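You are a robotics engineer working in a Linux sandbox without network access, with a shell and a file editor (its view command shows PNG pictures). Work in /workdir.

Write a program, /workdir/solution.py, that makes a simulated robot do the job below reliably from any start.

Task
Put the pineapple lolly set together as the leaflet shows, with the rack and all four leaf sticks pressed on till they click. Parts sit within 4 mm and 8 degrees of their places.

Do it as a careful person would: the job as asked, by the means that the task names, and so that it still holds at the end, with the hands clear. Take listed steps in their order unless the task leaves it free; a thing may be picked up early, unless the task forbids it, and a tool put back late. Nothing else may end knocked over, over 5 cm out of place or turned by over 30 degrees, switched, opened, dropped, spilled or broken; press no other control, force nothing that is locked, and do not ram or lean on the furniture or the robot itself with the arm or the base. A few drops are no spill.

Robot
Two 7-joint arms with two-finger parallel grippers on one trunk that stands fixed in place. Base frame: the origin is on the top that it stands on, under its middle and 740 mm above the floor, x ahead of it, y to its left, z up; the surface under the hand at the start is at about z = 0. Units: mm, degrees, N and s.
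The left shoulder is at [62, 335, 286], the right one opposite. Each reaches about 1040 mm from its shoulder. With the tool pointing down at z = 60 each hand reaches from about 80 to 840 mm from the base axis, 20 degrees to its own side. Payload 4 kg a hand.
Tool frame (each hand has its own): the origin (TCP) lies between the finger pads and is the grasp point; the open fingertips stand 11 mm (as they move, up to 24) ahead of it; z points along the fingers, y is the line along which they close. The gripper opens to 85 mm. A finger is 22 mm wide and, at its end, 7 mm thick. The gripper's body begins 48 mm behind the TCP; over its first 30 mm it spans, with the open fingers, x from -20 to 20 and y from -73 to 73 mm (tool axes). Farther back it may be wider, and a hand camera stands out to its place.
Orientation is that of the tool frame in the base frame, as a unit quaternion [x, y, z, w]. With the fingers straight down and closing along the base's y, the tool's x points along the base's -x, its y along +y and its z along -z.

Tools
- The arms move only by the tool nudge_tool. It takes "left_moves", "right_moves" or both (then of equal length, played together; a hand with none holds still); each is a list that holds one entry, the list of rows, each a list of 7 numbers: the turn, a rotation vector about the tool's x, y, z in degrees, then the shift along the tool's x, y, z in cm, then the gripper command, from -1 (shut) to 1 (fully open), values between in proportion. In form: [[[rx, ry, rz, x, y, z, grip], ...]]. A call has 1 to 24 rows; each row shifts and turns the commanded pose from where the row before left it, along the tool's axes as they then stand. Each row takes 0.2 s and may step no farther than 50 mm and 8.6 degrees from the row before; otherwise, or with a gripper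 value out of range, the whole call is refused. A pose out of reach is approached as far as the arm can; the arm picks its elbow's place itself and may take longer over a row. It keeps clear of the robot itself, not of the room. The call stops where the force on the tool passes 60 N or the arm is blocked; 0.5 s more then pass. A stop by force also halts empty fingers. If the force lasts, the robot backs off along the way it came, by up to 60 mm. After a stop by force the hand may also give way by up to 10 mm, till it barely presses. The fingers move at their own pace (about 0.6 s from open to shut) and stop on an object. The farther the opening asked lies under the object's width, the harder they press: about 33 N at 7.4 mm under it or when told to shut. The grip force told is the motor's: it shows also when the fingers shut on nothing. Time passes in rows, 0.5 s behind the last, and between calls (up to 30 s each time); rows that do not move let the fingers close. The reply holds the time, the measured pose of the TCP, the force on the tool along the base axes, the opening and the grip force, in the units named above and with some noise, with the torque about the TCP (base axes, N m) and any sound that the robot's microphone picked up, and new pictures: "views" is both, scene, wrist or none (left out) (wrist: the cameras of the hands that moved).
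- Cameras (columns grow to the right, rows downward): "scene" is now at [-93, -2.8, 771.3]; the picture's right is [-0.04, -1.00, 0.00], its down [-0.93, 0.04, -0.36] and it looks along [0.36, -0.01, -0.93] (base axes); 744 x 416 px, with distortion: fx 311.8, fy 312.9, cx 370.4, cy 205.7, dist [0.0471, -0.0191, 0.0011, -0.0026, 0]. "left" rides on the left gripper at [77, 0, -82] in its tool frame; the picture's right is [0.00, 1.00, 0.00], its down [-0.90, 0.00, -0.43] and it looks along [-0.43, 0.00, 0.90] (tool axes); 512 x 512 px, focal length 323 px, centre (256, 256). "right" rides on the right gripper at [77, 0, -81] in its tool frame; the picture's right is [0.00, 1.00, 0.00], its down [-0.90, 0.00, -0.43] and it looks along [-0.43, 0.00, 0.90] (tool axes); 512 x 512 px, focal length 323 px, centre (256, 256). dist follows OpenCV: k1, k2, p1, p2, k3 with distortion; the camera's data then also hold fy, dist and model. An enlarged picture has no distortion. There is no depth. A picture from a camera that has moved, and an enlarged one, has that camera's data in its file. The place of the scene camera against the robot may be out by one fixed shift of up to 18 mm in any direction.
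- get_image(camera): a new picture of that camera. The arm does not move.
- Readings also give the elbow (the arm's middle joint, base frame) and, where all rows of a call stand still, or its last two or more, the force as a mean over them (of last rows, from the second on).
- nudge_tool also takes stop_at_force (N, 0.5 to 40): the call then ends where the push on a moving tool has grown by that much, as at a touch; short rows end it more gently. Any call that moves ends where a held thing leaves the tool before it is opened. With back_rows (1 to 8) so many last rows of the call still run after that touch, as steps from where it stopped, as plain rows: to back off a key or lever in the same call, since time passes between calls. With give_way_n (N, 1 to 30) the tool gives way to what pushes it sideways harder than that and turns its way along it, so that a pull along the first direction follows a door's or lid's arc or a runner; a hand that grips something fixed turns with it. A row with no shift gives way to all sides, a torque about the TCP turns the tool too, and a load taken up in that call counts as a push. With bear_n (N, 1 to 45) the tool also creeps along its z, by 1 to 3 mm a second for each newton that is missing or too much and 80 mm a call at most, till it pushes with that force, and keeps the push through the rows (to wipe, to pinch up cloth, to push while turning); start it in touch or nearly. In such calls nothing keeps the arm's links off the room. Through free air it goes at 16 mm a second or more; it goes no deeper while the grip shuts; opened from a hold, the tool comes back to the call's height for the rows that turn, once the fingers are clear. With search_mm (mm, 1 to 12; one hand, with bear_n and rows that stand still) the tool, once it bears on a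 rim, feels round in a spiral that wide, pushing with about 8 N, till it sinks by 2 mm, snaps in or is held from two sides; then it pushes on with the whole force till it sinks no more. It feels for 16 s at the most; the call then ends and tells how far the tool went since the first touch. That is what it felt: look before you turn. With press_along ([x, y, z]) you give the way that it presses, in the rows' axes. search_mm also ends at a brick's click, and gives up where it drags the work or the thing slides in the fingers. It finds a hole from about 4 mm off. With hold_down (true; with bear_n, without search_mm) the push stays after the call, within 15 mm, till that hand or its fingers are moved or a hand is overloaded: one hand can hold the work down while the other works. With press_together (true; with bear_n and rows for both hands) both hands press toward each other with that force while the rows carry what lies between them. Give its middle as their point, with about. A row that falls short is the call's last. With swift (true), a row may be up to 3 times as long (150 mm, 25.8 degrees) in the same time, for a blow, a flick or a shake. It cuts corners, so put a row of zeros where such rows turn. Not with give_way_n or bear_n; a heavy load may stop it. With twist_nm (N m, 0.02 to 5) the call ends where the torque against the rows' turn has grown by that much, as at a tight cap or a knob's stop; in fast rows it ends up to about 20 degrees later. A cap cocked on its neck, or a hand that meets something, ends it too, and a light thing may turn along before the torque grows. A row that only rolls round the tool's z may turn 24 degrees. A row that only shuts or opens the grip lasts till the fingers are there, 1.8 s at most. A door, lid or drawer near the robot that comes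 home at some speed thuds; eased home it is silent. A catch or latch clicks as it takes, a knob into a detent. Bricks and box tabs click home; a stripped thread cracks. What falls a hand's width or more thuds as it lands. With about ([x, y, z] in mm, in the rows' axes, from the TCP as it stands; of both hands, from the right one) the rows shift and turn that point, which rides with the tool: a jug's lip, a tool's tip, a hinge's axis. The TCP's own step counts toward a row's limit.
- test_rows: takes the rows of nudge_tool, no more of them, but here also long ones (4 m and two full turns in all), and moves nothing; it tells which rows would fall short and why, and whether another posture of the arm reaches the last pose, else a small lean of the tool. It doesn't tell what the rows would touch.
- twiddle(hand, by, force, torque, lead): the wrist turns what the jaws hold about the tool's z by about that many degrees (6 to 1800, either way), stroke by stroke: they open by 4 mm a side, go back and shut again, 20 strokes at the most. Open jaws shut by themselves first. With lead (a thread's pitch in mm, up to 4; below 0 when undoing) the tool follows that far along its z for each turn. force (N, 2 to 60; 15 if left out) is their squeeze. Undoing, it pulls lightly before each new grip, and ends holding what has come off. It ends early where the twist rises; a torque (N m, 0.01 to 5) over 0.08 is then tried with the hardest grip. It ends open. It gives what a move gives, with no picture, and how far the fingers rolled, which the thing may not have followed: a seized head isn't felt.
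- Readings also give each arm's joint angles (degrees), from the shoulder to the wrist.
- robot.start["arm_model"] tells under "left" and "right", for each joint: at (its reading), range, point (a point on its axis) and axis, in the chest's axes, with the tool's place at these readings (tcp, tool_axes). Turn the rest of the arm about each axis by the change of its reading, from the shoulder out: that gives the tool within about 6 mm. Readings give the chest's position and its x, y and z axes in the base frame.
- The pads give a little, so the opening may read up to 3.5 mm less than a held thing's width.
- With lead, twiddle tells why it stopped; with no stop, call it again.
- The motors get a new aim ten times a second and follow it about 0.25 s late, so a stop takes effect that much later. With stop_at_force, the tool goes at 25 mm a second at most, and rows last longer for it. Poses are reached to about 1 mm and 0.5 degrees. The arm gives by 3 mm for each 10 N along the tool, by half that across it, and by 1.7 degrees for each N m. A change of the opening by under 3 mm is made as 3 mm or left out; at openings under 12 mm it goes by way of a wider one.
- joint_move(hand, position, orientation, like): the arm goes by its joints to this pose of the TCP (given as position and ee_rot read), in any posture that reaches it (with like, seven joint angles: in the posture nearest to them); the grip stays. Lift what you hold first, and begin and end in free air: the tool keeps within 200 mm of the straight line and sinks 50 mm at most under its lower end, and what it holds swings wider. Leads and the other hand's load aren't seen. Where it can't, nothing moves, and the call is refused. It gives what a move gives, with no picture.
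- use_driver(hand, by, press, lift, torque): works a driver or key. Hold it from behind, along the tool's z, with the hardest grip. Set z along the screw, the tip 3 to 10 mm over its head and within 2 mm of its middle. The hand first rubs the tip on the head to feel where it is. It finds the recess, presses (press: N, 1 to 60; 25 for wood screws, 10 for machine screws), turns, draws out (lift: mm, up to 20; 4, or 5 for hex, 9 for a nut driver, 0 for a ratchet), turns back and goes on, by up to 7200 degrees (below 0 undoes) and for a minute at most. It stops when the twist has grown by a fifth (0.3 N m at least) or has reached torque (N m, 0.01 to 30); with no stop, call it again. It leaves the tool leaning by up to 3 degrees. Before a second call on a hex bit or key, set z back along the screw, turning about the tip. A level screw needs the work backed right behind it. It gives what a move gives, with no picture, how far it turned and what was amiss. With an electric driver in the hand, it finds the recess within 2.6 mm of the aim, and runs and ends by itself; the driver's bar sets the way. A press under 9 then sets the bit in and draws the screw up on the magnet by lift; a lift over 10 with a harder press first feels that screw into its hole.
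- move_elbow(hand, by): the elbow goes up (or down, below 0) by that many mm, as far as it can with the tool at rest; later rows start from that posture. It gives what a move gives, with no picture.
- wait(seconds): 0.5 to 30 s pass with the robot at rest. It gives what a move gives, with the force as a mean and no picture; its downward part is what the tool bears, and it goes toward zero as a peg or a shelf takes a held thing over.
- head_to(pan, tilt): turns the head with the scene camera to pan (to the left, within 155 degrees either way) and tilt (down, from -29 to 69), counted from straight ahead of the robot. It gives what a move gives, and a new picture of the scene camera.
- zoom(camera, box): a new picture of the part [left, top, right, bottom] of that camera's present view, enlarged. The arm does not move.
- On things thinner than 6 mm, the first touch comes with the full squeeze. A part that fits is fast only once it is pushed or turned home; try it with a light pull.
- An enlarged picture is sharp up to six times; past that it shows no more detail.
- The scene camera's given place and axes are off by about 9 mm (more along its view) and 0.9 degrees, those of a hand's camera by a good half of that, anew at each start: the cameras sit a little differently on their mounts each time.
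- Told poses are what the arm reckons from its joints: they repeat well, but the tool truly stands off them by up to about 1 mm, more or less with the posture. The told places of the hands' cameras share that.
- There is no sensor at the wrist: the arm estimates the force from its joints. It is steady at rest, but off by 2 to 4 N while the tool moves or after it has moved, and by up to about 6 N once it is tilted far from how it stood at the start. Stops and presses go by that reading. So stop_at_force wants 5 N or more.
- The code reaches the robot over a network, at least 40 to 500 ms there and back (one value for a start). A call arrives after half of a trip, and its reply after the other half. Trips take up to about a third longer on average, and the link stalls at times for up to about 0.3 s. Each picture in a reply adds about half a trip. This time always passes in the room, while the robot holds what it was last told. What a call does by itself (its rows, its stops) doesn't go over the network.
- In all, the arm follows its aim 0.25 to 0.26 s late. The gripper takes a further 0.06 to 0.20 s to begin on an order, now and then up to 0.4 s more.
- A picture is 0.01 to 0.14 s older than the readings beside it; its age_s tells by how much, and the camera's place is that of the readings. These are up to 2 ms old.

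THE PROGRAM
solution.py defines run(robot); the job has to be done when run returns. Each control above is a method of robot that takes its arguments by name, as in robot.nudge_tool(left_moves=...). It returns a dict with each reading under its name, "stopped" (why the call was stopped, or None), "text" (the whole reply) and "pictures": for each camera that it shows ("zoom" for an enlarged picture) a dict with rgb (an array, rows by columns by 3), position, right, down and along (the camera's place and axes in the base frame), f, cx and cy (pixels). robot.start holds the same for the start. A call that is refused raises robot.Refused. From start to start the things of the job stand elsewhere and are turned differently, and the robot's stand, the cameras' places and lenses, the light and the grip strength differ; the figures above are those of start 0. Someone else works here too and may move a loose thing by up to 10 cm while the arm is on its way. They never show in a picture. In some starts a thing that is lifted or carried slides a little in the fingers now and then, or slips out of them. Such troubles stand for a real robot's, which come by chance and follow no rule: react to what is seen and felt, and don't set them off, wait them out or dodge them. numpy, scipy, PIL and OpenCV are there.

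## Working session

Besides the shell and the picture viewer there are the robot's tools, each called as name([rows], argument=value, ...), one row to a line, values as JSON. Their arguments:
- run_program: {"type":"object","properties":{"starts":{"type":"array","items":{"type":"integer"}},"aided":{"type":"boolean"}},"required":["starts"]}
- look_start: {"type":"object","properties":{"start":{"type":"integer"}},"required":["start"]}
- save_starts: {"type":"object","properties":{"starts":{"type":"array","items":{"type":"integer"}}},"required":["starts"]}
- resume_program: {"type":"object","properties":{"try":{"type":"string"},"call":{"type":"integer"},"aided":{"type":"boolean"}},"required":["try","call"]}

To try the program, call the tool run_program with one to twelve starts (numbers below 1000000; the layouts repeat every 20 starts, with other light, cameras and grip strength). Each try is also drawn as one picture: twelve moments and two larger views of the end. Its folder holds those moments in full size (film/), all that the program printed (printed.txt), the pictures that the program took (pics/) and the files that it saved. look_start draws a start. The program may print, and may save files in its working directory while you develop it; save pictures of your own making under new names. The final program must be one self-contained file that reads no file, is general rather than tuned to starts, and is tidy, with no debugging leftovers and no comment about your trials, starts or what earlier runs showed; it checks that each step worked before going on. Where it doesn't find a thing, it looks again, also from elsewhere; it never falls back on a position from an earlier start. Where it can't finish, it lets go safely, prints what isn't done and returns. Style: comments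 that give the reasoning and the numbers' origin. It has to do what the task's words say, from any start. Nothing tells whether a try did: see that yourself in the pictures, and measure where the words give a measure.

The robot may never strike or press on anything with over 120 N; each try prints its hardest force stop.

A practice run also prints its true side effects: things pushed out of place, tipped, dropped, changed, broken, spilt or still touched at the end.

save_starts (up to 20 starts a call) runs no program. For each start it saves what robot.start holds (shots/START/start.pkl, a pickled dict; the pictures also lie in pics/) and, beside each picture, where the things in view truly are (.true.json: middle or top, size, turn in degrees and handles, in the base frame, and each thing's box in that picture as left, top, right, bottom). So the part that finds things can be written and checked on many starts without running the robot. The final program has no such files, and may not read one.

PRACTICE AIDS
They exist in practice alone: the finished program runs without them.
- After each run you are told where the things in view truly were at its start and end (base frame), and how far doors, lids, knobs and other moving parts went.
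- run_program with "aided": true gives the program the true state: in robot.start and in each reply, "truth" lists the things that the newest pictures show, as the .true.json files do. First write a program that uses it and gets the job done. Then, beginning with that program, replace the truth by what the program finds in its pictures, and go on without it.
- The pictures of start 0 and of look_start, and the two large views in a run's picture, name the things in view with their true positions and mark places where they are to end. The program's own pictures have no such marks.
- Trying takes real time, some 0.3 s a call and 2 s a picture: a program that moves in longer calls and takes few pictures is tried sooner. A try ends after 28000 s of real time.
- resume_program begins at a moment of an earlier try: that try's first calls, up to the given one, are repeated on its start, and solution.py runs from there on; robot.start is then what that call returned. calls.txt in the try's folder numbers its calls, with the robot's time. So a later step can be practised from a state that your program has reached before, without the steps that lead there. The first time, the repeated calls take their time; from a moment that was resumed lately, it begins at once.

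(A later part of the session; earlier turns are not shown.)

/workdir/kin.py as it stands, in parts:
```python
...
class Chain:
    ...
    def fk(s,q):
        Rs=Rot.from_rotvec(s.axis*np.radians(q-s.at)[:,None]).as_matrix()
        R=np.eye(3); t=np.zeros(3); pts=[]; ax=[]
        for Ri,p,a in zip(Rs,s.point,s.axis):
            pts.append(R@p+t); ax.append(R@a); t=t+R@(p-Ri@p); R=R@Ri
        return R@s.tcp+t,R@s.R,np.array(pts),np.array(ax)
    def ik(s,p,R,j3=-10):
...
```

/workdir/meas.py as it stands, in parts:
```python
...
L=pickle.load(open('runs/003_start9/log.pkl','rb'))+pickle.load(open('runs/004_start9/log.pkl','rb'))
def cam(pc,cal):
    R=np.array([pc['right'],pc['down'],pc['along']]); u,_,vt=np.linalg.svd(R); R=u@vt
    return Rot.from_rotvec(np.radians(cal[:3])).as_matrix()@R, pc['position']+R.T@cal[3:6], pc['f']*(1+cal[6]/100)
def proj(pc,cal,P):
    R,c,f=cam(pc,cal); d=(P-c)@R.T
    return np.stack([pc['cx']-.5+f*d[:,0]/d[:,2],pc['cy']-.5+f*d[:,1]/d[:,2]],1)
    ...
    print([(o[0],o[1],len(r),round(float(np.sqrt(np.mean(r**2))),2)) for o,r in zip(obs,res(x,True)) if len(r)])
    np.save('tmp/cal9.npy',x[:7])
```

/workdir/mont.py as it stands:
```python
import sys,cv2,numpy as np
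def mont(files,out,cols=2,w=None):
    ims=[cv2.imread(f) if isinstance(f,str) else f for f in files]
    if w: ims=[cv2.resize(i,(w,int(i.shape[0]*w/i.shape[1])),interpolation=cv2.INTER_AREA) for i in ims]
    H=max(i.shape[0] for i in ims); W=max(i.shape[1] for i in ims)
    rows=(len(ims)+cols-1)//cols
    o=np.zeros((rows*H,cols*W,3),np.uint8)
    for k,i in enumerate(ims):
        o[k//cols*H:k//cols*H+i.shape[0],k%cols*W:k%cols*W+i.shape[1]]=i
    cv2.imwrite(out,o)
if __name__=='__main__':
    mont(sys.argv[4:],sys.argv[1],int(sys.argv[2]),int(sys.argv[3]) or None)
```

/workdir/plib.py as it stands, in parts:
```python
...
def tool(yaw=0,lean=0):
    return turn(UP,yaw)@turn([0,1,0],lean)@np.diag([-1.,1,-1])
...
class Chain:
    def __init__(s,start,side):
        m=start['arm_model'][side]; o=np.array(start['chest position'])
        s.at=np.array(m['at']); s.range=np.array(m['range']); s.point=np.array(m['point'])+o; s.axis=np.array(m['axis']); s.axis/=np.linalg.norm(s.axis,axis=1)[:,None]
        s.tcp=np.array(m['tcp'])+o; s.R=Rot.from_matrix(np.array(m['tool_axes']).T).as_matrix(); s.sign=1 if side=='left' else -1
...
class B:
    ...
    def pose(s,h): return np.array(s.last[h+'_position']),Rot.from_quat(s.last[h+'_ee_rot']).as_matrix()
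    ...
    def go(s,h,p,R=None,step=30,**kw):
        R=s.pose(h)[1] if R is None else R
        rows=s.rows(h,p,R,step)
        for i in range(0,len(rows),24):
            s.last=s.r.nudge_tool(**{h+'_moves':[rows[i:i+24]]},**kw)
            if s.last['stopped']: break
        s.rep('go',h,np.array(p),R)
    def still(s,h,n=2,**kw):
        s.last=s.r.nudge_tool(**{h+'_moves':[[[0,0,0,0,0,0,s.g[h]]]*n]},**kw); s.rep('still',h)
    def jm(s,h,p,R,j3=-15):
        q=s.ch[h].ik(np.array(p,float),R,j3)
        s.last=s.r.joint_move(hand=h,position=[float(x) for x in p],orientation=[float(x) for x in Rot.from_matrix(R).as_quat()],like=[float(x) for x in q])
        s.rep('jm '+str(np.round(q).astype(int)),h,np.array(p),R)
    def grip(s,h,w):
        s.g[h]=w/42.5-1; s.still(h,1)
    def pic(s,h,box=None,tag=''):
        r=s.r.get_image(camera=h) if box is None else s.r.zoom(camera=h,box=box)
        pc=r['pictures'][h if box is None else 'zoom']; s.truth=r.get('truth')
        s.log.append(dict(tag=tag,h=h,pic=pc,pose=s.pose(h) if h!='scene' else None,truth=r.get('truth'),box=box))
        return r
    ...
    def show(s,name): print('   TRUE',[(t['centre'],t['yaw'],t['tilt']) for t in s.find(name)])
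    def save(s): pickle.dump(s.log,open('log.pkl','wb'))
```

run_program(starts=[9], aided=true)

```text
start 9: the program ran to its end; ended at 122 s after 83 calls; force stops 0; side effects: none; picture: runs/007_start9/film.png
truly, at the start (base frame, mm): lolly stand middle [274.0, 7.0, 35.0], turned -94.0 degrees; lolly mould middle [178.0, 267.0, 40.0], turned -92.0 degrees; lolly mould middle [174.0, 177.0, 40.0], turned -92.0 degrees; lolly mould middle [180.0, -177.0, 40.0], turned -90.0 degrees; lolly mould middle [179.0, -267.0, 40.0], turned -90.0 degrees; lolly rack middle [308.0, 217.0, 16.0], turned -77.0 degrees; leaf stick middle [360.0, -163.0, 56.0], turned -90.0 degrees; leaf stick middle [359.0, -283.0, 56.0], turned -90.0 degrees; leaf stick middle [282.0, -163.0, 56.0], turned -90.0 degrees; leaf stick middle [281.0, -283.0, 56.0], turned -90.0 degrees; leaflet middle [536.0, -10.0, 133.0], turned -89.0 degrees; baking tray middle [270.0, -222.0, 29.0], turned -90.0 degrees
truly, at the end (base frame, mm): lolly stand middle [274.0, 7.0, 35.0], turned -94.0 degrees; lolly mould middle [308.0, 38.0, 45.0], turned -62.0 degrees; lolly mould middle [244.0, 42.0, 45.0], turned -131.0 degrees; lolly mould middle [304.0, -28.0, 45.0], turned -150.0 degrees; lolly mould middle [239.0, -23.0, 45.0], turned -39.0 degrees; lolly rack middle [274.0, 7.0, 56.0], turned -94.0 degrees; leaf stick middle [360.0, -163.0, 56.0], turned -90.0 degrees; leaf stick middle [359.0, -283.0, 56.0], turned -90.0 degrees; leaf stick middle [282.0, -163.0, 56.0], turned -90.0 degrees; leaf stick middle [281.0, -283.0, 56.0], turned -90.0 degrees; baking tray middle [270.0, -222.0, 29.0], turned -90.0 degrees; baking tray middle [266.0, 218.0, 6.0], turned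 -92.0 degrees; leaflet middle [536.0, -10.0, 133.0], turned -89.0 degrees
1  10 -23 134  -6  60 162] F [1.0, 0.3, 1.1] w 54.0 0.0 []
still right t 104.0 [ 178.7 -266.9  169.9]  None [-11  10 -23 134  -6  60 162] F [1.0, 0.3, 1.0] w 61.9 0.1 []
go right t 105.1 [ 179.  -266.7  110.2] ('err', array([0. , 0.3, 0.2]), array([ 0.26,  0.26, -0.04])) None [-10  21 -24 139  -2  45 158] F [-0.5, -1.9, 1.1] w 61.9 0.1 []
go right t 107.2 [ 178.9 -266.8   76.9] ('err', array([-0.1,  0.2, -1.1]), array([ 0.22,  0.04, -0.16])) None [ -8  28 -22 141   0  36 156] F [-0.7, -0.9, 1.4] w 61.9 0.0 []
still right t 109.1 [ 179.  -266.9   77.3]  None [ -8  28 -22 141   1  36 156] F [-0.8, -1.4, 0.9] w 41.0 22.7 []
go right t 111.0 [ 178.7 -267.1  170.2] ('err', array([-0.3, -0.1,  0.2]), array([0.19, 0.15, 0.2 ])) None [-15  10 -27 134  -6  60 161] F [0.4, -0.5, -0.5] w 41.0 22.3 []
   TRUE [([308.0, 38.0, 45.0], -62.0, 0), ([244.0, 42.0, 45.0], -131.0, 0), ([304.0, -28.0, 45.0], -150.0, 0), ([179.0, -267.0, 133.0], -90.0, 0)]
go right t 114.0 [239.8 -23.9 169.3] ('err', array([ 0.9, -0.4, -0.7]), array([ 0.16, -0.07, -0.4 ])) None [ 30  39 -39  93  13  78 148] F [-0.3, -0.8, 0.2] w 41.0 22.1 []
   TRUE [([308.0, 38.0, 45.0], -62.0, 0), ([244.0, 42.0, 45.0], -131.0, 0), ([304.0, -28.0, 45.0], -150.0, 0), ([240.0, -24.0, 132.0], -40.0, 0)]
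go right t 115.2 [239.5 -23.5 140.5] ('err', array([0.6, 0. , 0.5]), array([-0.41, -0.23,  0.13])) None [ 32  42 -38  94  14  75 147] F [-1.9, -0.6, 1.2] w 41.0 22.6 []
go right t 118.7 [238.7 -23.   82.2] ('err', array([-0.2,  0.5,  6.2]), array([ 0.03, -0.06,  0.14])) stopped in row 13 (right hand): the force on the tool changed by as much as was asked; the commanded pose now lies on the row's line, as far along as the tool got [ 33  47 -35  98  17  67 147] F [-0.3, -0.9, 2.2] w 41.0 22.0 ["stopped in row 13 (right hand): the force on the tool changed by as much as was asked; the commanded pose now lies on the row's line, as far along as the tool got"]
   TRUE [([308.0, 38.0, 45.0], -62.0, 0), ([244.0, 42.0, 45.0], -131.0, 0), ([304.0, -28.0, 45.0], -150.0, 0), ([239.0, -23.0, 45.0], -39.0, 0)]
still right t 120.2 [238.7 -22.9  82.1]  None [ 33  47 -35  98  17  67 147] F [-0.3, -0.8, 1.5] w 54.3 0.1 []
go right t 121.5 [239.6 -24.5 169.7] ('err', array([ 0.7, -1. , -0.3]), array([ 0.24,  0.25, -0.05])) None [ 30  39 -40  93  13  79 148] F [-0.4, 0.3, -0.5] w 54.3 0.1 []
   TRUE [([308.0, 38.0, 45.0], -62.0, 0), ([244.0, 42.0, 45.0], -131.0, 0), ([304.0, -28.0, 45.0], -150.0, 0), ([239.0, -23.0, 45.0], -39.0, 0)]
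```

```bash
cd /workdir; tail -2 runs/007_start9/calls.txt; cat plib.py > solution.py; cat >> solution.py <<'E'
def run(robot):
    st=pickle.load(open('/workdir/shots/9/start.pkl','rb')) if False else None
    robot.start['arm_model']=AM
    b=B(robot); b.last=robot.wait(seconds=.5); b.g['right']=54/42.5-1
    h='right'
    T=[(360,-163),(359,-283),(282,-163),(281,-283)]; H=[(308,38),(244,42),(304,-28),(239,-23)]
    for t,m,yaw,z,yaw2 in zip(T,H,(0,-15,-30,-30),(90,90,90,84),(-4,-15,-4,-49)):
        p=np.array([*t,0.]); m=np.array([*m,0.]); R=tool(yaw,0)
        b.go(h,b.pose(h)[0]*[1,1,0]+[0,0,200]); b.jm(h,p+[0,0,200],R,-15); b.pic(h); b.grip(h,62 if z<85 else 50)
        b.go(h,p+[0,0,130],R); b.go(h,p+[0,0,z],R,step=5,stop_at_force=8); b.grip(h,0); b.pic(h); b.show('leaf stick')
        b.go(h,p+[0,0,200],R,step=15); b.pic(h); b.show('leaf stick')
        R=tool(yaw2,0); b.go(h,m+[0,0,200],R); b.pic(h); b.show('leaf stick')
        b.go(h,m+[0,0,z+30],R); b.go(h,m+[0,0,z+12],R,step=1,stop_at_force=5); b.pic(h); b.show('leaf stick')
        for f in (8,12,16,20):
            b.still(h,3,bear_n=f)
        b.pic(h); b.show('leaf stick')
        b.grip(h,56); b.go(h,m+[0,0,200],R); b.pic(h); b.show('leaf stick')
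    b.save()
E
python3 - <<'E'
import pickle
st=pickle.load(open('/workdir/shots/9/start.pkl','rb'))
s=open('/workdir/solution.py').read().replace("    st=pickle.load(open('/workdir/shots/9/start.pkl','rb')) if False else None\n","    AM="+repr(st['arm_model'])+"\n")
open('/workdir/solution.py','w').write(s)
E
```

```text
82 121.5 s nudge_tool
83 121.7 s get_image
```

resume_program(try="007_start9", call=83, aided=true)

```text
start 9: the program ran to its end; ended at 247 s after 93 calls; force stops 0; side effects: none; picture: runs/008_start9/film.png
truly, at the start (base frame, mm): lolly stand middle [274.0, 7.0, 35.0], turned -94.0 degrees; lolly mould middle [178.0, 267.0, 40.0], turned -92.0 degrees; lolly mould middle [174.0, 177.0, 40.0], turned -92.0 degrees; lolly mould middle [180.0, -177.0, 40.0], turned -90.0 degrees; lolly mould middle [179.0, -267.0, 40.0], turned -90.0 degrees; lolly rack middle [308.0, 217.0, 16.0], turned -77.0 degrees; leaf stick middle [360.0, -163.0, 56.0], turned -90.0 degrees; leaf stick middle [359.0, -283.0, 56.0], turned -90.0 degrees; leaf stick middle [282.0, -163.0, 56.0], turned -90.0 degrees; leaf stick middle [281.0, -283.0, 56.0], turned -90.0 degrees; leaflet middle [536.0, -10.0, 133.0], turned -89.0 degrees; baking tray middle [270.0, -222.0, 29.0], turned -90.0 degrees
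truly, at the end (base frame, mm): lolly stand middle [274.0, 8.0, 35.0], turned -94.0 degrees; lolly mould middle [309.0, 39.0, 45.0], turned -62.0 degrees; lolly mould middle [244.0, 44.0, 45.0], turned -131.0 degrees; lolly mould middle [305.0, -27.0, 45.0], turned -150.0 degrees; lolly mould middle [240.0, -23.0, 45.0], turned -39.0 degrees; lolly rack middle [274.0, 8.0, 56.0], turned -94.0 degrees; leaf stick middle [309.0, 39.0, 73.0], turned -94.0 degrees; leaf stick middle [244.0, 44.0, 73.0], turned -90.0 degrees; leaf stick middle [305.0, -27.0, 73.0], turned -65.0 degrees; leaf stick middle [240.0, -23.0, 73.0], turned -110.0 degrees; baking tray middle [269.0, -223.0, 29.0], turned -91.0 degrees; baking tray middle [266.0, 218.0, 6.0], turned -92.0 degrees; leaflet middle [536.0, -10.0, 133.0], turned -89.0 degrees
[281.0, -283.0, 56.0], -91.0, 1)]
go right t 228.8 [ 280.2 -283.5  200.3] ('err', array([-0.8, -0.5,  0.3]), array([-0.12, -0.44,  0.09])) None [ -2  -3 -13 131   0  51 139] F [0.4, 0.1, -0.3] w 45.6 23.0 []
   TRUE [([309.0, 39.0, 73.0], -94.0, 0), ([244.0, 44.0, 73.0], -90.0, 0), ([305.0, -27.0, 73.0], -65.0, 0), ([281.0, -284.0, 171.0], -91.0, 1)]
go right t 231.8 [238.1 -22.2 199.6] ('err', array([-0.9,  0.8, -0.4]), array([0.2 , 0.16, 0.33])) None [ 34  17 -32 111  11  55  60] F [0.7, -0.6, -0.1] w 45.6 22.4 []
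   TRUE [([309.0, 39.0, 73.0], -94.0, 0), ([244.0, 44.0, 73.0], -90.0, 0), ([305.0, -27.0, 73.0], -65.0, 0), ([239.0, -23.0, 171.0], -110.0, 1)]
go right t 233.5 [239.7 -23.6 113.9] ('err', array([ 0.7, -0.6, -0.1]), array([ 0.1 , -0.05, -0.29])) None [ 39  26 -28 119  19  39  52] F [0.3, -1.7, -0.1] w 45.6 22.6 []
go right t 237.3 [239.8 -23.  102.5] ('err', array([0.8, 0. , 6.5]), array([ 0.1 , -0.05, -0.29])) stopped in row 15 (right hand): the force on the tool changed by as much as was asked; the commanded pose now lies on the row's line, as far along as the tool got [ 40  27 -27 120  20  37  51] F [0.3, -0.2, 2.3] w 45.6 22.8 ["stopped in row 15 (right hand): the force on the tool changed by as much as was asked; the commanded pose now lies on the row's line, as far along as the tool got"]
   TRUE [([309.0, 39.0, 73.0], -94.0, 0), ([244.0, 44.0, 73.0], -90.0, 0), ([305.0, -27.0, 73.0], -65.0, 0), ([239.0, -23.0, 74.0], -110.0, 1)]
still right t 239.0 [240.  -22.1 101.4]  None [ 40  28 -27 119  20  38  51] F [0.4, -0.9, 4.9] w 45.6 22.4 ['heard: snap']
still right t 240.4 [239.9 -22.2 101.1]  None [ 40  28 -26 120  20  37  51] F [-0.5, -1.9, 14.1] w 45.6 22.9 []
still right t 241.7 [240.2 -21.7 101. ]  None [ 40  28 -26 119  20  37  50] F [-0.6, -2.1, 16.3] w 45.6 22.5 []
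still right t 243.0 [240.  -21.6 100.8]  None [ 40  28 -26 120  21  37  50] F [-1.1, -1.6, 20.3] w 45.6 22.3 []
   TRUE [([309.0, 39.0, 73.0], -94.0, 0), ([244.0, 44.0, 73.0], -90.0, 0), ([305.0, -27.0, 73.0], -65.0, 0), ([240.0, -22.0, 72.0], -110.0, 1)]
still right t 245.3 [240.  -21.7 101.3]  None [ 40  28 -26 120  20  37  50] F [-1.3, 0.0, -0.8] w 56.2 0.1 []
go right t 246.9 [238.9 -24.8 191.8] ('err', array([-0.1, -1.8, -8.2]), array([-0.07,  0.41,  0.33])) None [ 33  18 -33 112  12  54  60] F [0.1, -1.1, 0.3] w 56.2 0.0 []
   TRUE [([309.0, 39.0, 73.0], -94.0, 0), ([244.0, 44.0, 73.0], -90.0, 0), ([305.0, -27.0, 73.0], -65.0, 0), ([240.0, -23.0, 73.0], -110.0, 0)]
```

```bash
cd /workdir; d=$(ls -d runs/* | tail -1); echo $d; sed -E "s/array//g; s/\('err'.*\]\)\) / /; s/stopped in row ([0-9]+)[^\[]*/STOP\1 /g" $d/printed.txt | cut -c1-170 | head -60
```

```text
runs/008_start9
go right t 124.3 [239.6 -24.2 201.1]  None [ 30  37 -41  90  12  83 149] F [0.0, -0.1, -0.4] w 54.3 0.0 []
jm [ 16  13 -15 114   4  54 146] right t 126.7 [ 360.3 -163.5  200. ]  None [ 15  13 -17 114   5  54 146] F [0.3, 1.2, -0.2] w 54.3 0.1 []
still right t 128.1 [ 360.1 -163.   199.8]  None [ 15  13 -17 114   5  54 146] F [0.2, 1.3, -0.3] w 50.5 0.0 []
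go right t 129.5 [ 359.8 -163.   129.5]  None [ 16  21 -16 120   9  40 142] F [0.2, -0.6, 1.9] w 50.5 0.0 []
go right t 131.8 [ 360.3 -163.    90.4]  None [ 18  26 -14 123  12  32 139] F [0.4, 0.4, 1.1] w 50.5 0.0 []
still right t 133.2 [ 360.5 -162.6   91.8]  None [ 18  26 -14 123  12  33 139] F [0.7, -0.3, 2.9] w 24.7 23.0 []
   TRUE [([360.0, -162.0, 55.0], -90.0, 0), ([359.0, -283.0, 56.0], -90.0, 0), ([282.0, -163.0, 56.0], -90.0, 0), ([281.0, -283.0, 56.0], -90.0, 0)]
go right t 135.9 [ 358.9 -163.5  198.7]  None [ 14  13 -17 114   5  53 146] F [0.3, 0.1, -2.2] w 24.7 22.9 []
   TRUE [([359.0, -163.0, 162.0], -90.0, 0), ([359.0, -283.0, 56.0], -90.0, 0), ([282.0, -163.0, 56.0], -90.0, 0), ([281.0, -283.0, 56.0], -90.0, 0)]
go right t 138.5 [308.3  37.4 200.3]  None [ 42  26 -20  96   9  60 112] F [0.0, -0.2, -0.5] w 24.7 22.5 []
   TRUE [([307.0, 38.0, 164.0], -94.0, 0), ([359.0, -283.0, 56.0], -90.0, 0), ([282.0, -163.0, 56.0], -90.0, 0), ([281.0, -283.0, 56.0], -90.0, 0)]
go right t 140.1 [308.1  37.6 120. ]  None [ 44  33 -18 102  13  47 108] F [-0.5, 0.5, 1.7] w 24.7 23.6 []
go right t 144.1 [308.8  38.3 109.7]  STOP16 [ 44  34 -18 103  14  46 107] F [0.1, 0.1, 1.2] w 24.7 22.6 ['heard: snap', "STOP16 
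   TRUE [([308.0, 39.0, 73.0], -94.0, 0), ([359.0, -283.0, 56.0], -90.0, 0), ([282.0, -163.0, 56.0], -90.0, 0), ([281.0, -283.0, 56.0], -90.0, 0)]
still right t 145.7 [308.5  38.3 109.1]  None [ 44  34 -18 103  14  46 107] F [0.5, -1.1, 7.2] w 24.7 22.5 []
still right t 147.1 [308.9  38.7 109. ]  None [ 44  34 -18 103  14  46 107] F [0.0, -2.0, 11.6] w 24.7 22.8 []
still right t 148.4 [308.8  38.7 108.9]  None [ 44  34 -18 103  14  46 107] F [0.4, -2.7, 15.4] w 24.7 23.0 []
still right t 149.7 [309.3  38.7 108.8]  None [ 44  34 -18 103  14  46 107] F [-0.7, -3.0, 21.2] w 24.7 23.1 []
   TRUE [([309.0, 39.0, 72.0], -94.0, 0), ([359.0, -283.0, 56.0], -90.0, 0), ([282.0, -163.0, 56.0], -90.0, 0), ([281.0, -283.0, 56.0], -90.0, 0)]
still right t 151.8 [309.2  38.6 109. ]  None [ 44  34 -18 103  14  46 107] F [0.0, 0.6, 1.4] w 56.6 0.0 []
go right t 153.3 [306.8  37.2 190.7]  None [ 41  27 -21  97  11  58 110] F [-0.7, -0.2, -1.1] w 56.6 0.0 []
   TRUE [([309.0, 39.0, 73.0], -94.0, 0), ([359.0, -283.0, 56.0], -90.0, 0), ([282.0, -163.0, 56.0], -90.0, 0), ([281.0, -283.0, 56.0], -90.0, 0)]
go right t 154.7 [306.8  37.2 199.9]  None [ 41  26 -22  96  11  60 110] F [0.1, 0.3, 0.1] w 56.6 0.1 []
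jm [ -5   8 -15 120   3  52 153] right t 157.8 [ 358.6 -283.9  200.3]  None [ -4   8 -14 120   2  52 154] F [0.4, 0.5, 0.1] w 56.6 0.0 []
still right t 159.2 [ 358.7 -283.4  200.1]  None [ -4   8 -14 120   2  52 154] F [0.4, 0.4, 0.0] w 49.8 0.2 []
go right t 160.5 [ 358.5 -282.4  129.3]  None [ -2  17 -13 127   6  37 150] F [-0.5, 1.5, 1.7] w 49.8 0.0 []
go right t 162.9 [ 360.  -283.5   90.6]  None [  0  22 -11 130  10  29 146] F [-0.2, 0.5, 1.0] w 49.8 0.0 []
still right t 164.2 [ 360.3 -283.2   92.1]  None [  0  22 -12 130  10  29 146] F [-0.3, 1.1, 3.2] w 23.9 23.0 []
   TRUE [([309.0, 39.0, 73.0], -94.0, 0), ([359.0, -283.0, 55.0], -90.0, 0), ([282.0, -163.0, 56.0], -90.0, 0), ([281.0, -283.0, 56.0], -90.0, 0)]
go right t 166.9 [ 357.6 -283.5  198.6]  None [ -6   8 -16 120   3  52 153] F [0.2, 0.3, -1.0] w 23.9 23.1 []
   TRUE [([309.0, 39.0, 73.0], -94.0, 0), ([357.0, -283.0, 162.0], -90.0, 1), ([282.0, -163.0, 56.0], -90.0, 0), ([281.0, -283.0, 56.0], -90.0, 0)]
go right t 170.4 [245.5  42.5 199.9]  None [ 42  24 -30 101  14  59  88] F [0.5, 0.2, 0.5] w 23.9 23.3 []
   TRUE [([309.0, 39.0, 73.0], -94.0, 0), ([244.0, 44.0, 164.0], -90.0, 1), ([282.0, -163.0, 56.0], -90.0, 0), ([281.0, -283.0, 56.0], -90.0, 0)]
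go right t 172.2 [244.   41.8 120.2]  None [ 45  31 -27 108  19  46  83] F [1.3, -0.1, 0.6] w 23.9 22.9 []
go right t 175.9 [244.5  42.5 109.8]  STOP15 [ 45  32 -26 108  20  44  83] F [0.7, 1.1, -0.1] w 23.9 23.3 ['heard: snap', "STOP15 
   TRUE [([309.0, 39.0, 73.0], -94.0, 0), ([243.0, 43.0, 73.0], -90.0, 0), ([282.0, -163.0, 56.0], -90.0, 0), ([281.0, -283.0, 56.0], -90.0, 0)]
still right t 177.6 [244.6  42.8 109.2]  None [ 45  32 -26 108  20  44  82] F [0.6, 0.1, 8.6] w 23.9 23.2 []
still right t 178.9 [244.7  42.9 109.1]  None [ 45  32 -26 108  20  44  82] F [0.3, -0.7, 13.0] w 23.9 22.8 []
still right t 180.3 [244.9  43.2 109. ]  None [ 45  32 -26 108  20  44  83] F [0.0, -1.7, 17.1] w 23.9 22.7 []
still right t 181.6 [245.1  43.3 108.9]  None [ 45  32 -26 108  20  44  83] F [-0.5, -2.5, 21.3] w 23.9 23.3 []
   TRUE [([308.0, 39.0, 73.0], -94.0, 0), ([244.0, 44.0, 72.0], -90.0, 0), ([282.0, -163.0, 56.0], -90.0, 0), ([281.0, -283.0, 56.0], -90.0, 0)]
still right t 183.8 [245.4  43.2 109.2]  None [ 45  32 -26 108  20  44  83] F [0.6, 0.8, 0.1] w 55.9 0.0 []
go right t 185.3 [242.3  41.2 190.2]  None [ 41  25 -31 102  15  57  87] F [0.6, 0.0, -0.5] w 55.9 0.0 []
   TRUE [([309.0, 39.0, 73.0], -94.0, 0), ([244.0, 43.0, 73.0], -90.0, 0), ([282.0, -163.0, 56.0], -90.0, 0), ([281.0, -283.0, 56.0], -90.0, 0)]
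go right t 186.6 [242.3  41.2 200.2]  None [ 41  24 -31 101  14  59  87] F [0.8, -0.3, -0.8] w 55.9 0.0 []
jm [ 23   5 -15 124   2  51 111] right t 188.7 [ 282.4 -163.4  200.4]  None [ 22   5 -16 124   2  51 111] F [-0.7, 1.0, 0.4] w 55.9 0.0 []
still right t 190.2 [ 282.4 -162.9  200.2]  None [ 22   5 -16 124   2  51 111] F [-0.7, 1.2, 0.4] w 50.2 0.1 []
go right t 191.6 [ 280.6 -163.1  129.2]  None [ 23  14 -16 131   6  36 107] F [0.7, -0.8, 1.9] w 50.2 0.0 []
go right t 193.9 [ 282.7 -162.7   90.5]  None [ 26  20 -14 134  10  26 102] F [0.6, -0.8, 1.4] w 50.2 0.2 []
still right t 195.6 [ 283.1 -162.4   92.1]  None [ 26  20 -14 134  10  26 103] F [-0.2, 0.3, 6.2] w 24.7 22.9 []
   TRUE [([309.0, 39.0, 73.0], -94.0, 0), ([244.0, 43.0, 73.0], -90.0, 0), ([282.0, -162.0, 56.0], -91.0, 0), ([281.0, -282.0, 56.0], -90.0, 0)]
go right t 198.2 [ 281.9 -162.9  198.5]  None [ 20   5 -18 124   2  51 110] F [-0.5, -1.0, -1.3] w 24.7 22.3 []
   TRUE [([309.0, 39.0, 73.0], -94.0, 0), ([244.0, 43.0, 73.0], -90.0, 0), ([281.0, -163.0, 162.0], -91.0, 1), ([281.0, -282.0, 56.0], -90.0, 0)]
go right t 200.5 [303.5 -27.9 200. ]  None [ 33  20 -23 106   9  56 115] F [-1.0, -0.4, -0.3] w 24.7 22.7 []
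   TRUE [([309.0, 39.0, 73.0], -94.0, 0), ([244.0, 43.0, 73.0], -90.0, 0), ([303.0, -28.0, 163.0], -65.0, 1), ([281.0, -282.0, 56.0], -90.0, 0)]
go right t 202.2 [304.3 -28.1 119.5]  None [ 35  27 -21 113  14  42 111] F [-0.4, -0.3, 1.0] w 24.7 22.9 []
go right t 205.6 [305.5 -28.1 109.9]  STOP14 [ 36  29 -21 113  15  41 111] F [0.5, 0.2, 0.0] w 24.7 23.3 ['heard: snap', "STOP14 
   TRUE [([309.0, 39.0, 73.0], -94.0, 0), ([244.0, 43.0, 73.0], -90.0, 0), ([305.0, -28.0, 73.0], -65.0, 0), ([281.0, -282.0, 56.0], -90.0, 0)]
still right t 207.3 [305.1 -28.  109.1]  None [ 36  29 -21 113  15  41 110] F [0.3, -0.7, 9.7] w 24.7 22.4 []
still right t 208.6 [305.  -27.6 109.1]  None [ 36  29 -21 113  15  40 110] F [0.8, -0.9, 11.7] w 24.7 22.4 []
```

```bash
cd /workdir; ls runs/007_start9/pics/*png runs/008_start9/pics/*png | xargs -n1 basename | tr '\n' ' '; A=(runs/005_start9/pics/*left.png); B=(runs/007_start9/pics/*left.png); C=(runs/008_start9/pics/*right.png); n=${#C[@]}; python3 mont.py tmp/m.jpg 4 384 ${A[2]} ${A[3]} ${A[4]} ${B[1]} ${B[2]} ${B[3]} ${B[11]} ${B[12]} ${C[n-14]} ${C[n-13]} ${C[n-11]} ${C[n-1]}
```

```text
000_left.png 000_right.png 000_scene.png 018_left.png 020_left.png 027_left.png 029_left.png 031_left.png 035_left.png 039_left.png 041_left.png 047_left.png 050_left.png 052_left.png 056_left.png 060_left.png 064_right.png 070_right.png 072_right.png 074_right.png 078_right.png 082_right.png 084_right.png 090_right.png 093_right.png 095_right.png 099_right.png 102_right.png 103_right.png 108_right.png 113_right.png 116_right.png 118_right.png 122_right.png 127_right.png 131_right.png 134_right.png 140_right.png 142_right.png 145_right.png 148_right.png 154_right.png 157_right.png 160_right.png 166_right.png 168_right.png 171_right.png 174_right.png 180_right.png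 183_right.png 186_right.png 192_right.png 194_right.png 196_right.png 200_right.png 205_right.png 208_right.png 
```

View /workdir/tmp/m.jpg

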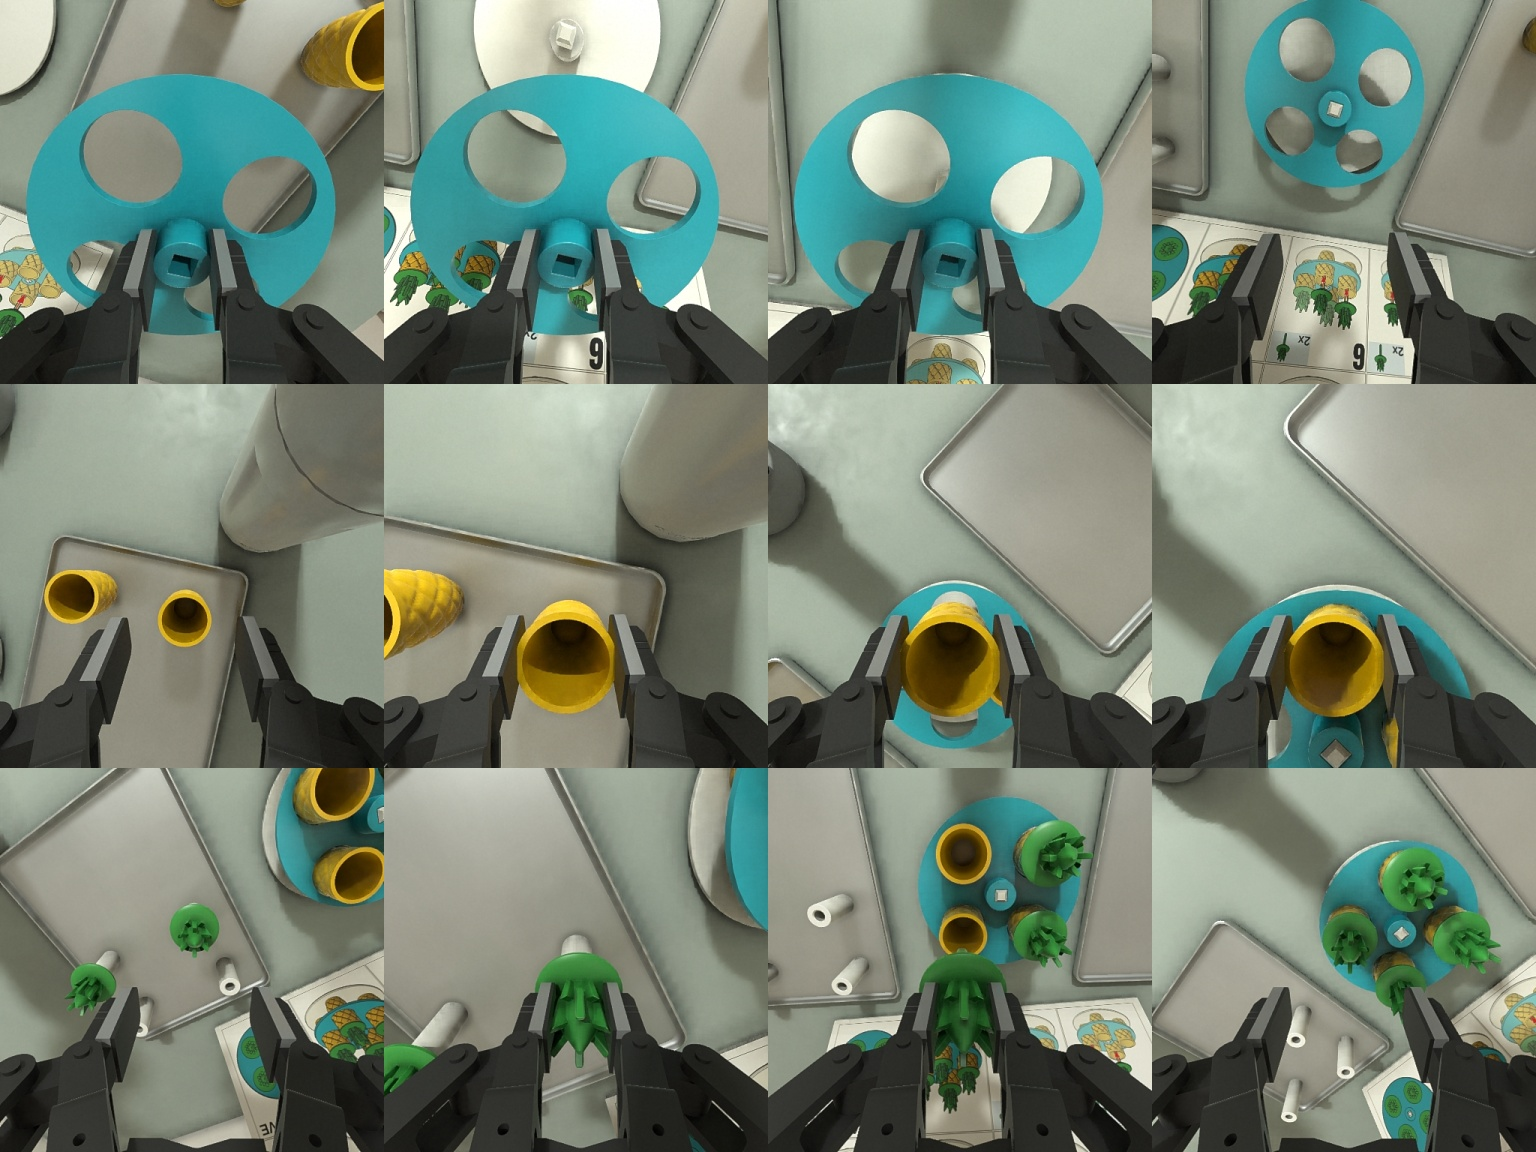

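```bash
cd /workdir; cat > meas3.py <<'E'
from meas import *
cal=np.load('tmp/cal9.npy')
def side(i,c0,zs,rr,out):
    pc=L[i]['pic']; c=cam(pc,cal)[1]; d=np.array([*c0,0])-c; d[2]=0; d/=np.linalg.norm(d); u=np.cross(d,[0,0,1])
    Z,U=np.meshgrid(np.arange(zs[1],zs[0],-.125),np.arange(-rr,rr,.125),indexing='ij')
    P=np.array([*c0,0])+U.reshape(-1,1)*u+Z.reshape(-1,1)*[0,0,1]
    uv=proj(pc,cal,P).reshape(*Z.shape,2).astype(np.float32)
    im=cv2.remap(pc['rgb'][:,:,::-1],uv[...,0],uv[...,1],cv2.INTER_LINEAR)
    raw=im.copy()
    for z in range(zs[0],zs[1],10):
        y=int((zs[1]-z)*8); cv2.line(im,(0,y),(20,y),(0,0,255),1); cv2.putText(im,str(z),(22,y+4),0,.45,(0,0,255),1)
    for x in range(-rr,rr,5): cv2.line(im,((x+rr)*8,im.shape[0]-12),((x+rr)*8,im.shape[0]),(0,0,255),1)
    cv2.imwrite(out,im); return raw
side(9,(274.08,6.29),(0,80),20,'tmp/s0.png'); side(11,(281.82,-162.42),(30,110),30,'tmp/s1.png'); m=side(15,(179.85,-176.48),(0,80),30,'tmp/s2.png')
y=np.minimum(m[...,2],m[...,1]).astype(float)-m[...,0]; y/=m.max(2)
for z in range(72,2,-4):
    r=np.where(y[int((80-z)*8)]>.55)[0]; print(76-z,(r.max()-r.min()+1)/16,end=' | ')
E
python3 meas3.py; python3 mont.py tmp/m.jpg 3 0 tmp/s[012].png
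```

```text
4 20.3125 | 8 20.75 | 12 19.0625 | 16 20.25 | 20 20.0 | 24 19.9375 | 28 20.6875 | 32 19.0 | 36 20.1875 | 40 19.75 | 44 19.6875 | 48 17.875 | 52 19.25 | 56 18.625 | 60 17.3125 | 64 14.8125 | 68 13.375 | 72 9.1875 | 
```

View /workdir/tmp/m.jpg

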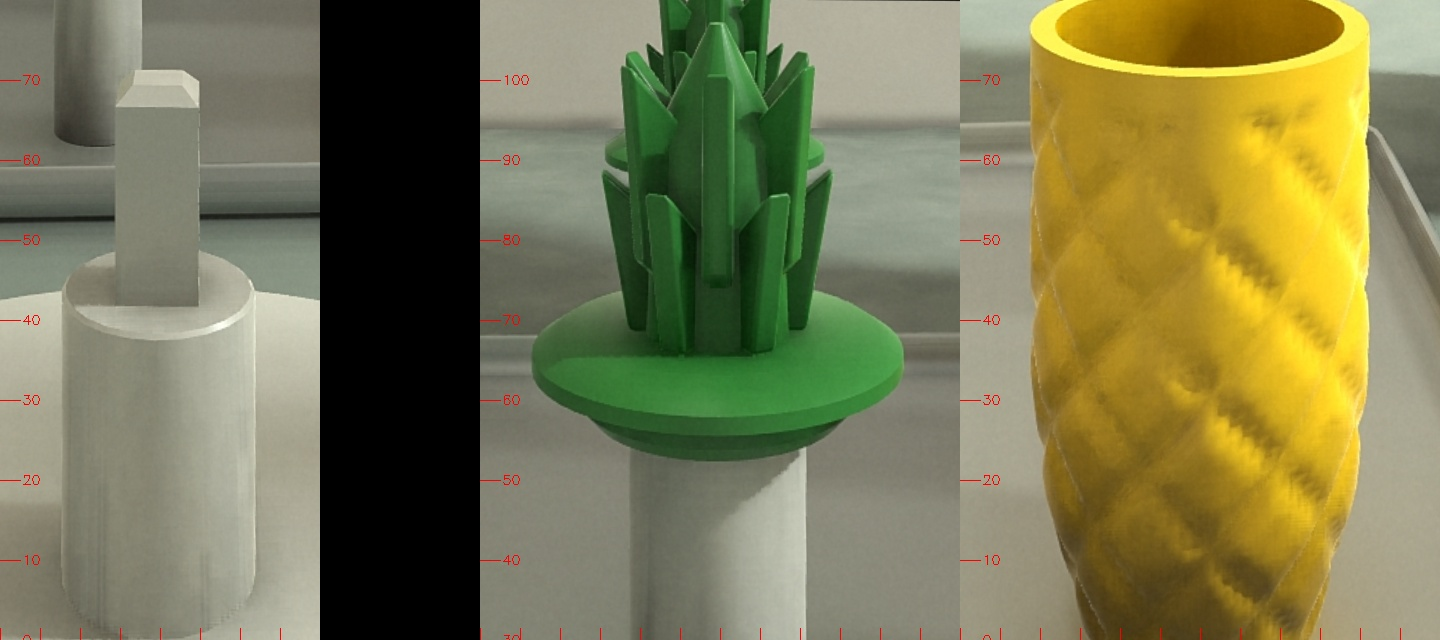

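save_starts(starts=[20,21,24,32,35,38])

```text
shots/20: start.pkl, pics/000_scene.true.json, pics/000_right.true.json, pics/000_left.true.json
shots/21: start.pkl, pics/000_scene.true.json, pics/000_right.true.json, pics/000_left.true.json
shots/24: start.pkl, pics/000_scene.true.json, pics/000_right.true.json, pics/000_left.true.json
shots/32: start.pkl, pics/000_scene.true.json, pics/000_right.true.json, pics/000_left.true.json
shots/35: start.pkl, pics/000_scene.true.json, pics/000_right.true.json, pics/000_left.true.json
shots/38: start.pkl, pics/000_scene.true.json, pics/000_right.true.json, pics/000_left.true.json
```

```bash
cd /workdir; cat > /tmp/f.py <<'E'
import sys; sys.path.insert(0,'/workdir')
from kin import *
import json
np.set_printoptions(precision=0,suppress=True,linewidth=200)
for s in [0,20,1,21,4,24,12,32,35,38]:
    st=pickle.load(open(f'shots/{s}/start.pkl','rb')); t=json.load(open(f'shots/{s}/pics/000_scene.true.json'))['things']
    print(s,st['right_position'],st['right_joint angles'],t[0]['centre'],t[0]['yaw'])
for s in range(20):
    st=pickle.load(open(f'shots/{s}/start.pkl','rb'))
    for h,P,yaw in (('right',[340,-320,270],-45),('left',[340,340,270],45)):
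        c=Chain(st,h); q0=np.array(st[h+'_joint angles']); q1=c.ik(np.array(P),tool(yaw),-5)
        F=[c.fk(q0+(q1-q0)*t) for t in np.linspace(0,1,30)]
        p=np.array([f[0] for f in F]); w=np.array([f[2][5] for f in F]); e=np.array([f[2][3] for f in F])
        if h=='right' or w[:,2].max()>w[0,2]+3: print(s,h,'tcp',p.min(0),p.max(0),'wrist z',w[[0],2],w[:,2].max().round(),'elbow y',e[[0],1],e[:,1].min().round())
E
python3 /tmp/f.py
```

```text
0 [448.3, -307.7, 334.1] [-47.9, 33.6, -86.7, 87.8, 33.5, 89.9, 141.8] [277.0, -1.0, 35.0] -91.0
20 [433.1, -328.1, 291.1] [121.9, -39.9, 82.8, 99.8, 39.6, 87.0, 136.3] [277.0, -1.0, 35.0] -91.0
1 [505.9, -457.7, 336.5] [19.8, 27.9, 60.1, 76.5, -23.9, 88.6, -142.2] [288.0, -19.0, 35.0] -177.0
21 [447.1, -309.0, 279.5] [-47.8, 40.7, -90.0, 95.7, 40.9, 85.6, 134.1] [288.0, -19.0, 35.0] -177.0
4 [416.6, -349.2, 276.9] [-128.3, -43.5, -76.8, 101.3, -42.2, 90.7, -124.4] [318.0, -23.0, 35.0] 73.0
24 [390.8, -377.5, 338.1] [107.0, -37.9, 71.7, 98.7, 35.8, 94.1, 143.2] [318.0, -23.0, 35.0] 73.0
12 [410.6, -355.7, 321.8] [114.2, -39.5, 75.4, 98.7, 38.1, 92.4, 139.0] [282.0, -18.0, 35.0] 111.0
32 [532.5, -420.0, 259.3] [21.6, 32.0, 54.1, 83.7, -26.1, 77.4, -146.0] [282.0, -18.0, 35.0] 111.0
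35 [451.8, -434.4, 353.4] [28.4, 17.8, 60.5, 84.8, -15.5, 86.3, -148.1] [282.0, -21.0, 35.0] -71.0
38 [472.4, -412.0, 252.4] [28.9, 25.1, 58.6, 96.3, -22.5, 71.5, -145.4] [263.0, 2.0, 35.0] -176.0
0 right tcp [ 340. -320.  265.] [ 448. -298.  334.] wrist z [643.] 643.0 elbow y [-507.] -507.0
0 left tcp [340.  37. 257.] [460. 340. 275.] wrist z [567.] 585.0 elbow y [253.] 253.0
1 right tcp [ 340. -458.  270.] [ 506. -320.  337.] wrist z [646.] 646.0 elbow y [-270.] -336.0
2 right tcp [ 340. -320.  270.] [ 474. -266.  331.] wrist z [641.] 641.0 elbow y [-467.] -467.0
3 right tcp [ 340. -320.  270.] [388. -54. 312.] wrist z [621.] 621.0 elbow y [-273.] -336.0
3 left tcp [340. 340. 262.] [425. 419. 270.] wrist z [573.] 579.0 elbow y [304.] 304.0
4 right tcp [ 331. -349.  270.] [ 416. -313.  366.] wrist z [586.] 668.0 elbow y [-93.] -335.0
4 left tcp [340.  62. 270.] [456. 340. 285.] wrist z [590.] 594.0 elbow y [263.] 263.0
5 right tcp [ 340. -320.  270.] [452. -84. 320.] wrist z [629.] 629.0 elbow y [-284.] -336.0
6 right tcp [ 340. -320.  270.] [ 414. -201.  331.] wrist z [641.] 641.0 elbow y [-416.] -416.0
7 right tcp [ 340. -433.  258.] [ 454. -320.  270.] wrist z [570.] 579.0 elbow y [-292.] -336.0
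8 right tcp [ 340. -475.  266.] [ 539. -320.  272.] wrist z [581.] 581.0 elbow y [-288.] -336.0
8 left tcp [340.   8. 270.] [543. 340. 300.] wrist z [593.] 609.0 elbow y [213.] 213.0
9 right tcp [ 337. -332.  213.] [ 430. -320.  270.] wrist z [557.] 579.0 elbow y [-572.] -572.0
10 right tcp [ 340. -320.  258.] [ 445. -116.  270.] wrist z [567.] 580.0 elbow y [-316.] -336.0
11 right tcp [ 340. -320.  270.] [ 474. -265.  338.] wrist z [648.] 648.0 elbow y [-462.] -462.0
12 right tcp [ 339. -364.  270.] [ 411. -320.  387.] wrist z [631.] 689.0 elbow y [-566.] -566.0
12 left tcp [340.  56. 270.] [539. 340. 304.] wrist z [609.] 613.0 elbow y [261.] 261.0
13 right tcp [ 340. -406.  270.] [ 453. -320.  351.] wrist z [661.] 661.0 elbow y [-267.] -335.0
14 right tcp [ 340. -320.  262.] [ 489. -237.  279.] wrist z [588.] 588.0 elbow y [-432.] -432.0
14 left tcp [340. 159. 252.] [431. 340. 270.] wrist z [561.] 579.0 elbow y [345.] 334.0
15 right tcp [ 330. -320.  270.] [ 362. -284.  377.] wrist z [662.] 684.0 elbow y [-523.] -523.0
16 right tcp [ 340. -490.  263.] [ 493. -320.  270.] wrist z [577.] 580.0 elbow y [-304.] -336.0
17 right tcp [ 339. -326.  229.] [ 435. -317.  271.] wrist z [581.] 581.0 elbow y [-557.] -557.0
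17 left tcp [340.  55. 270.] [456. 340. 282.] wrist z [586.] 591.0 elbow y [266.] 266.0
18 right tcp [ 340. -353.  270.] [ 429. -320.  389.] wrist z [618.] 690.0 elbow y [-559.] -565.0
19 right tcp [ 340. -320.  270.] [ 493. -228.  318.] wrist z [627.] 627.0 elbow y [-435.] -435.0
```

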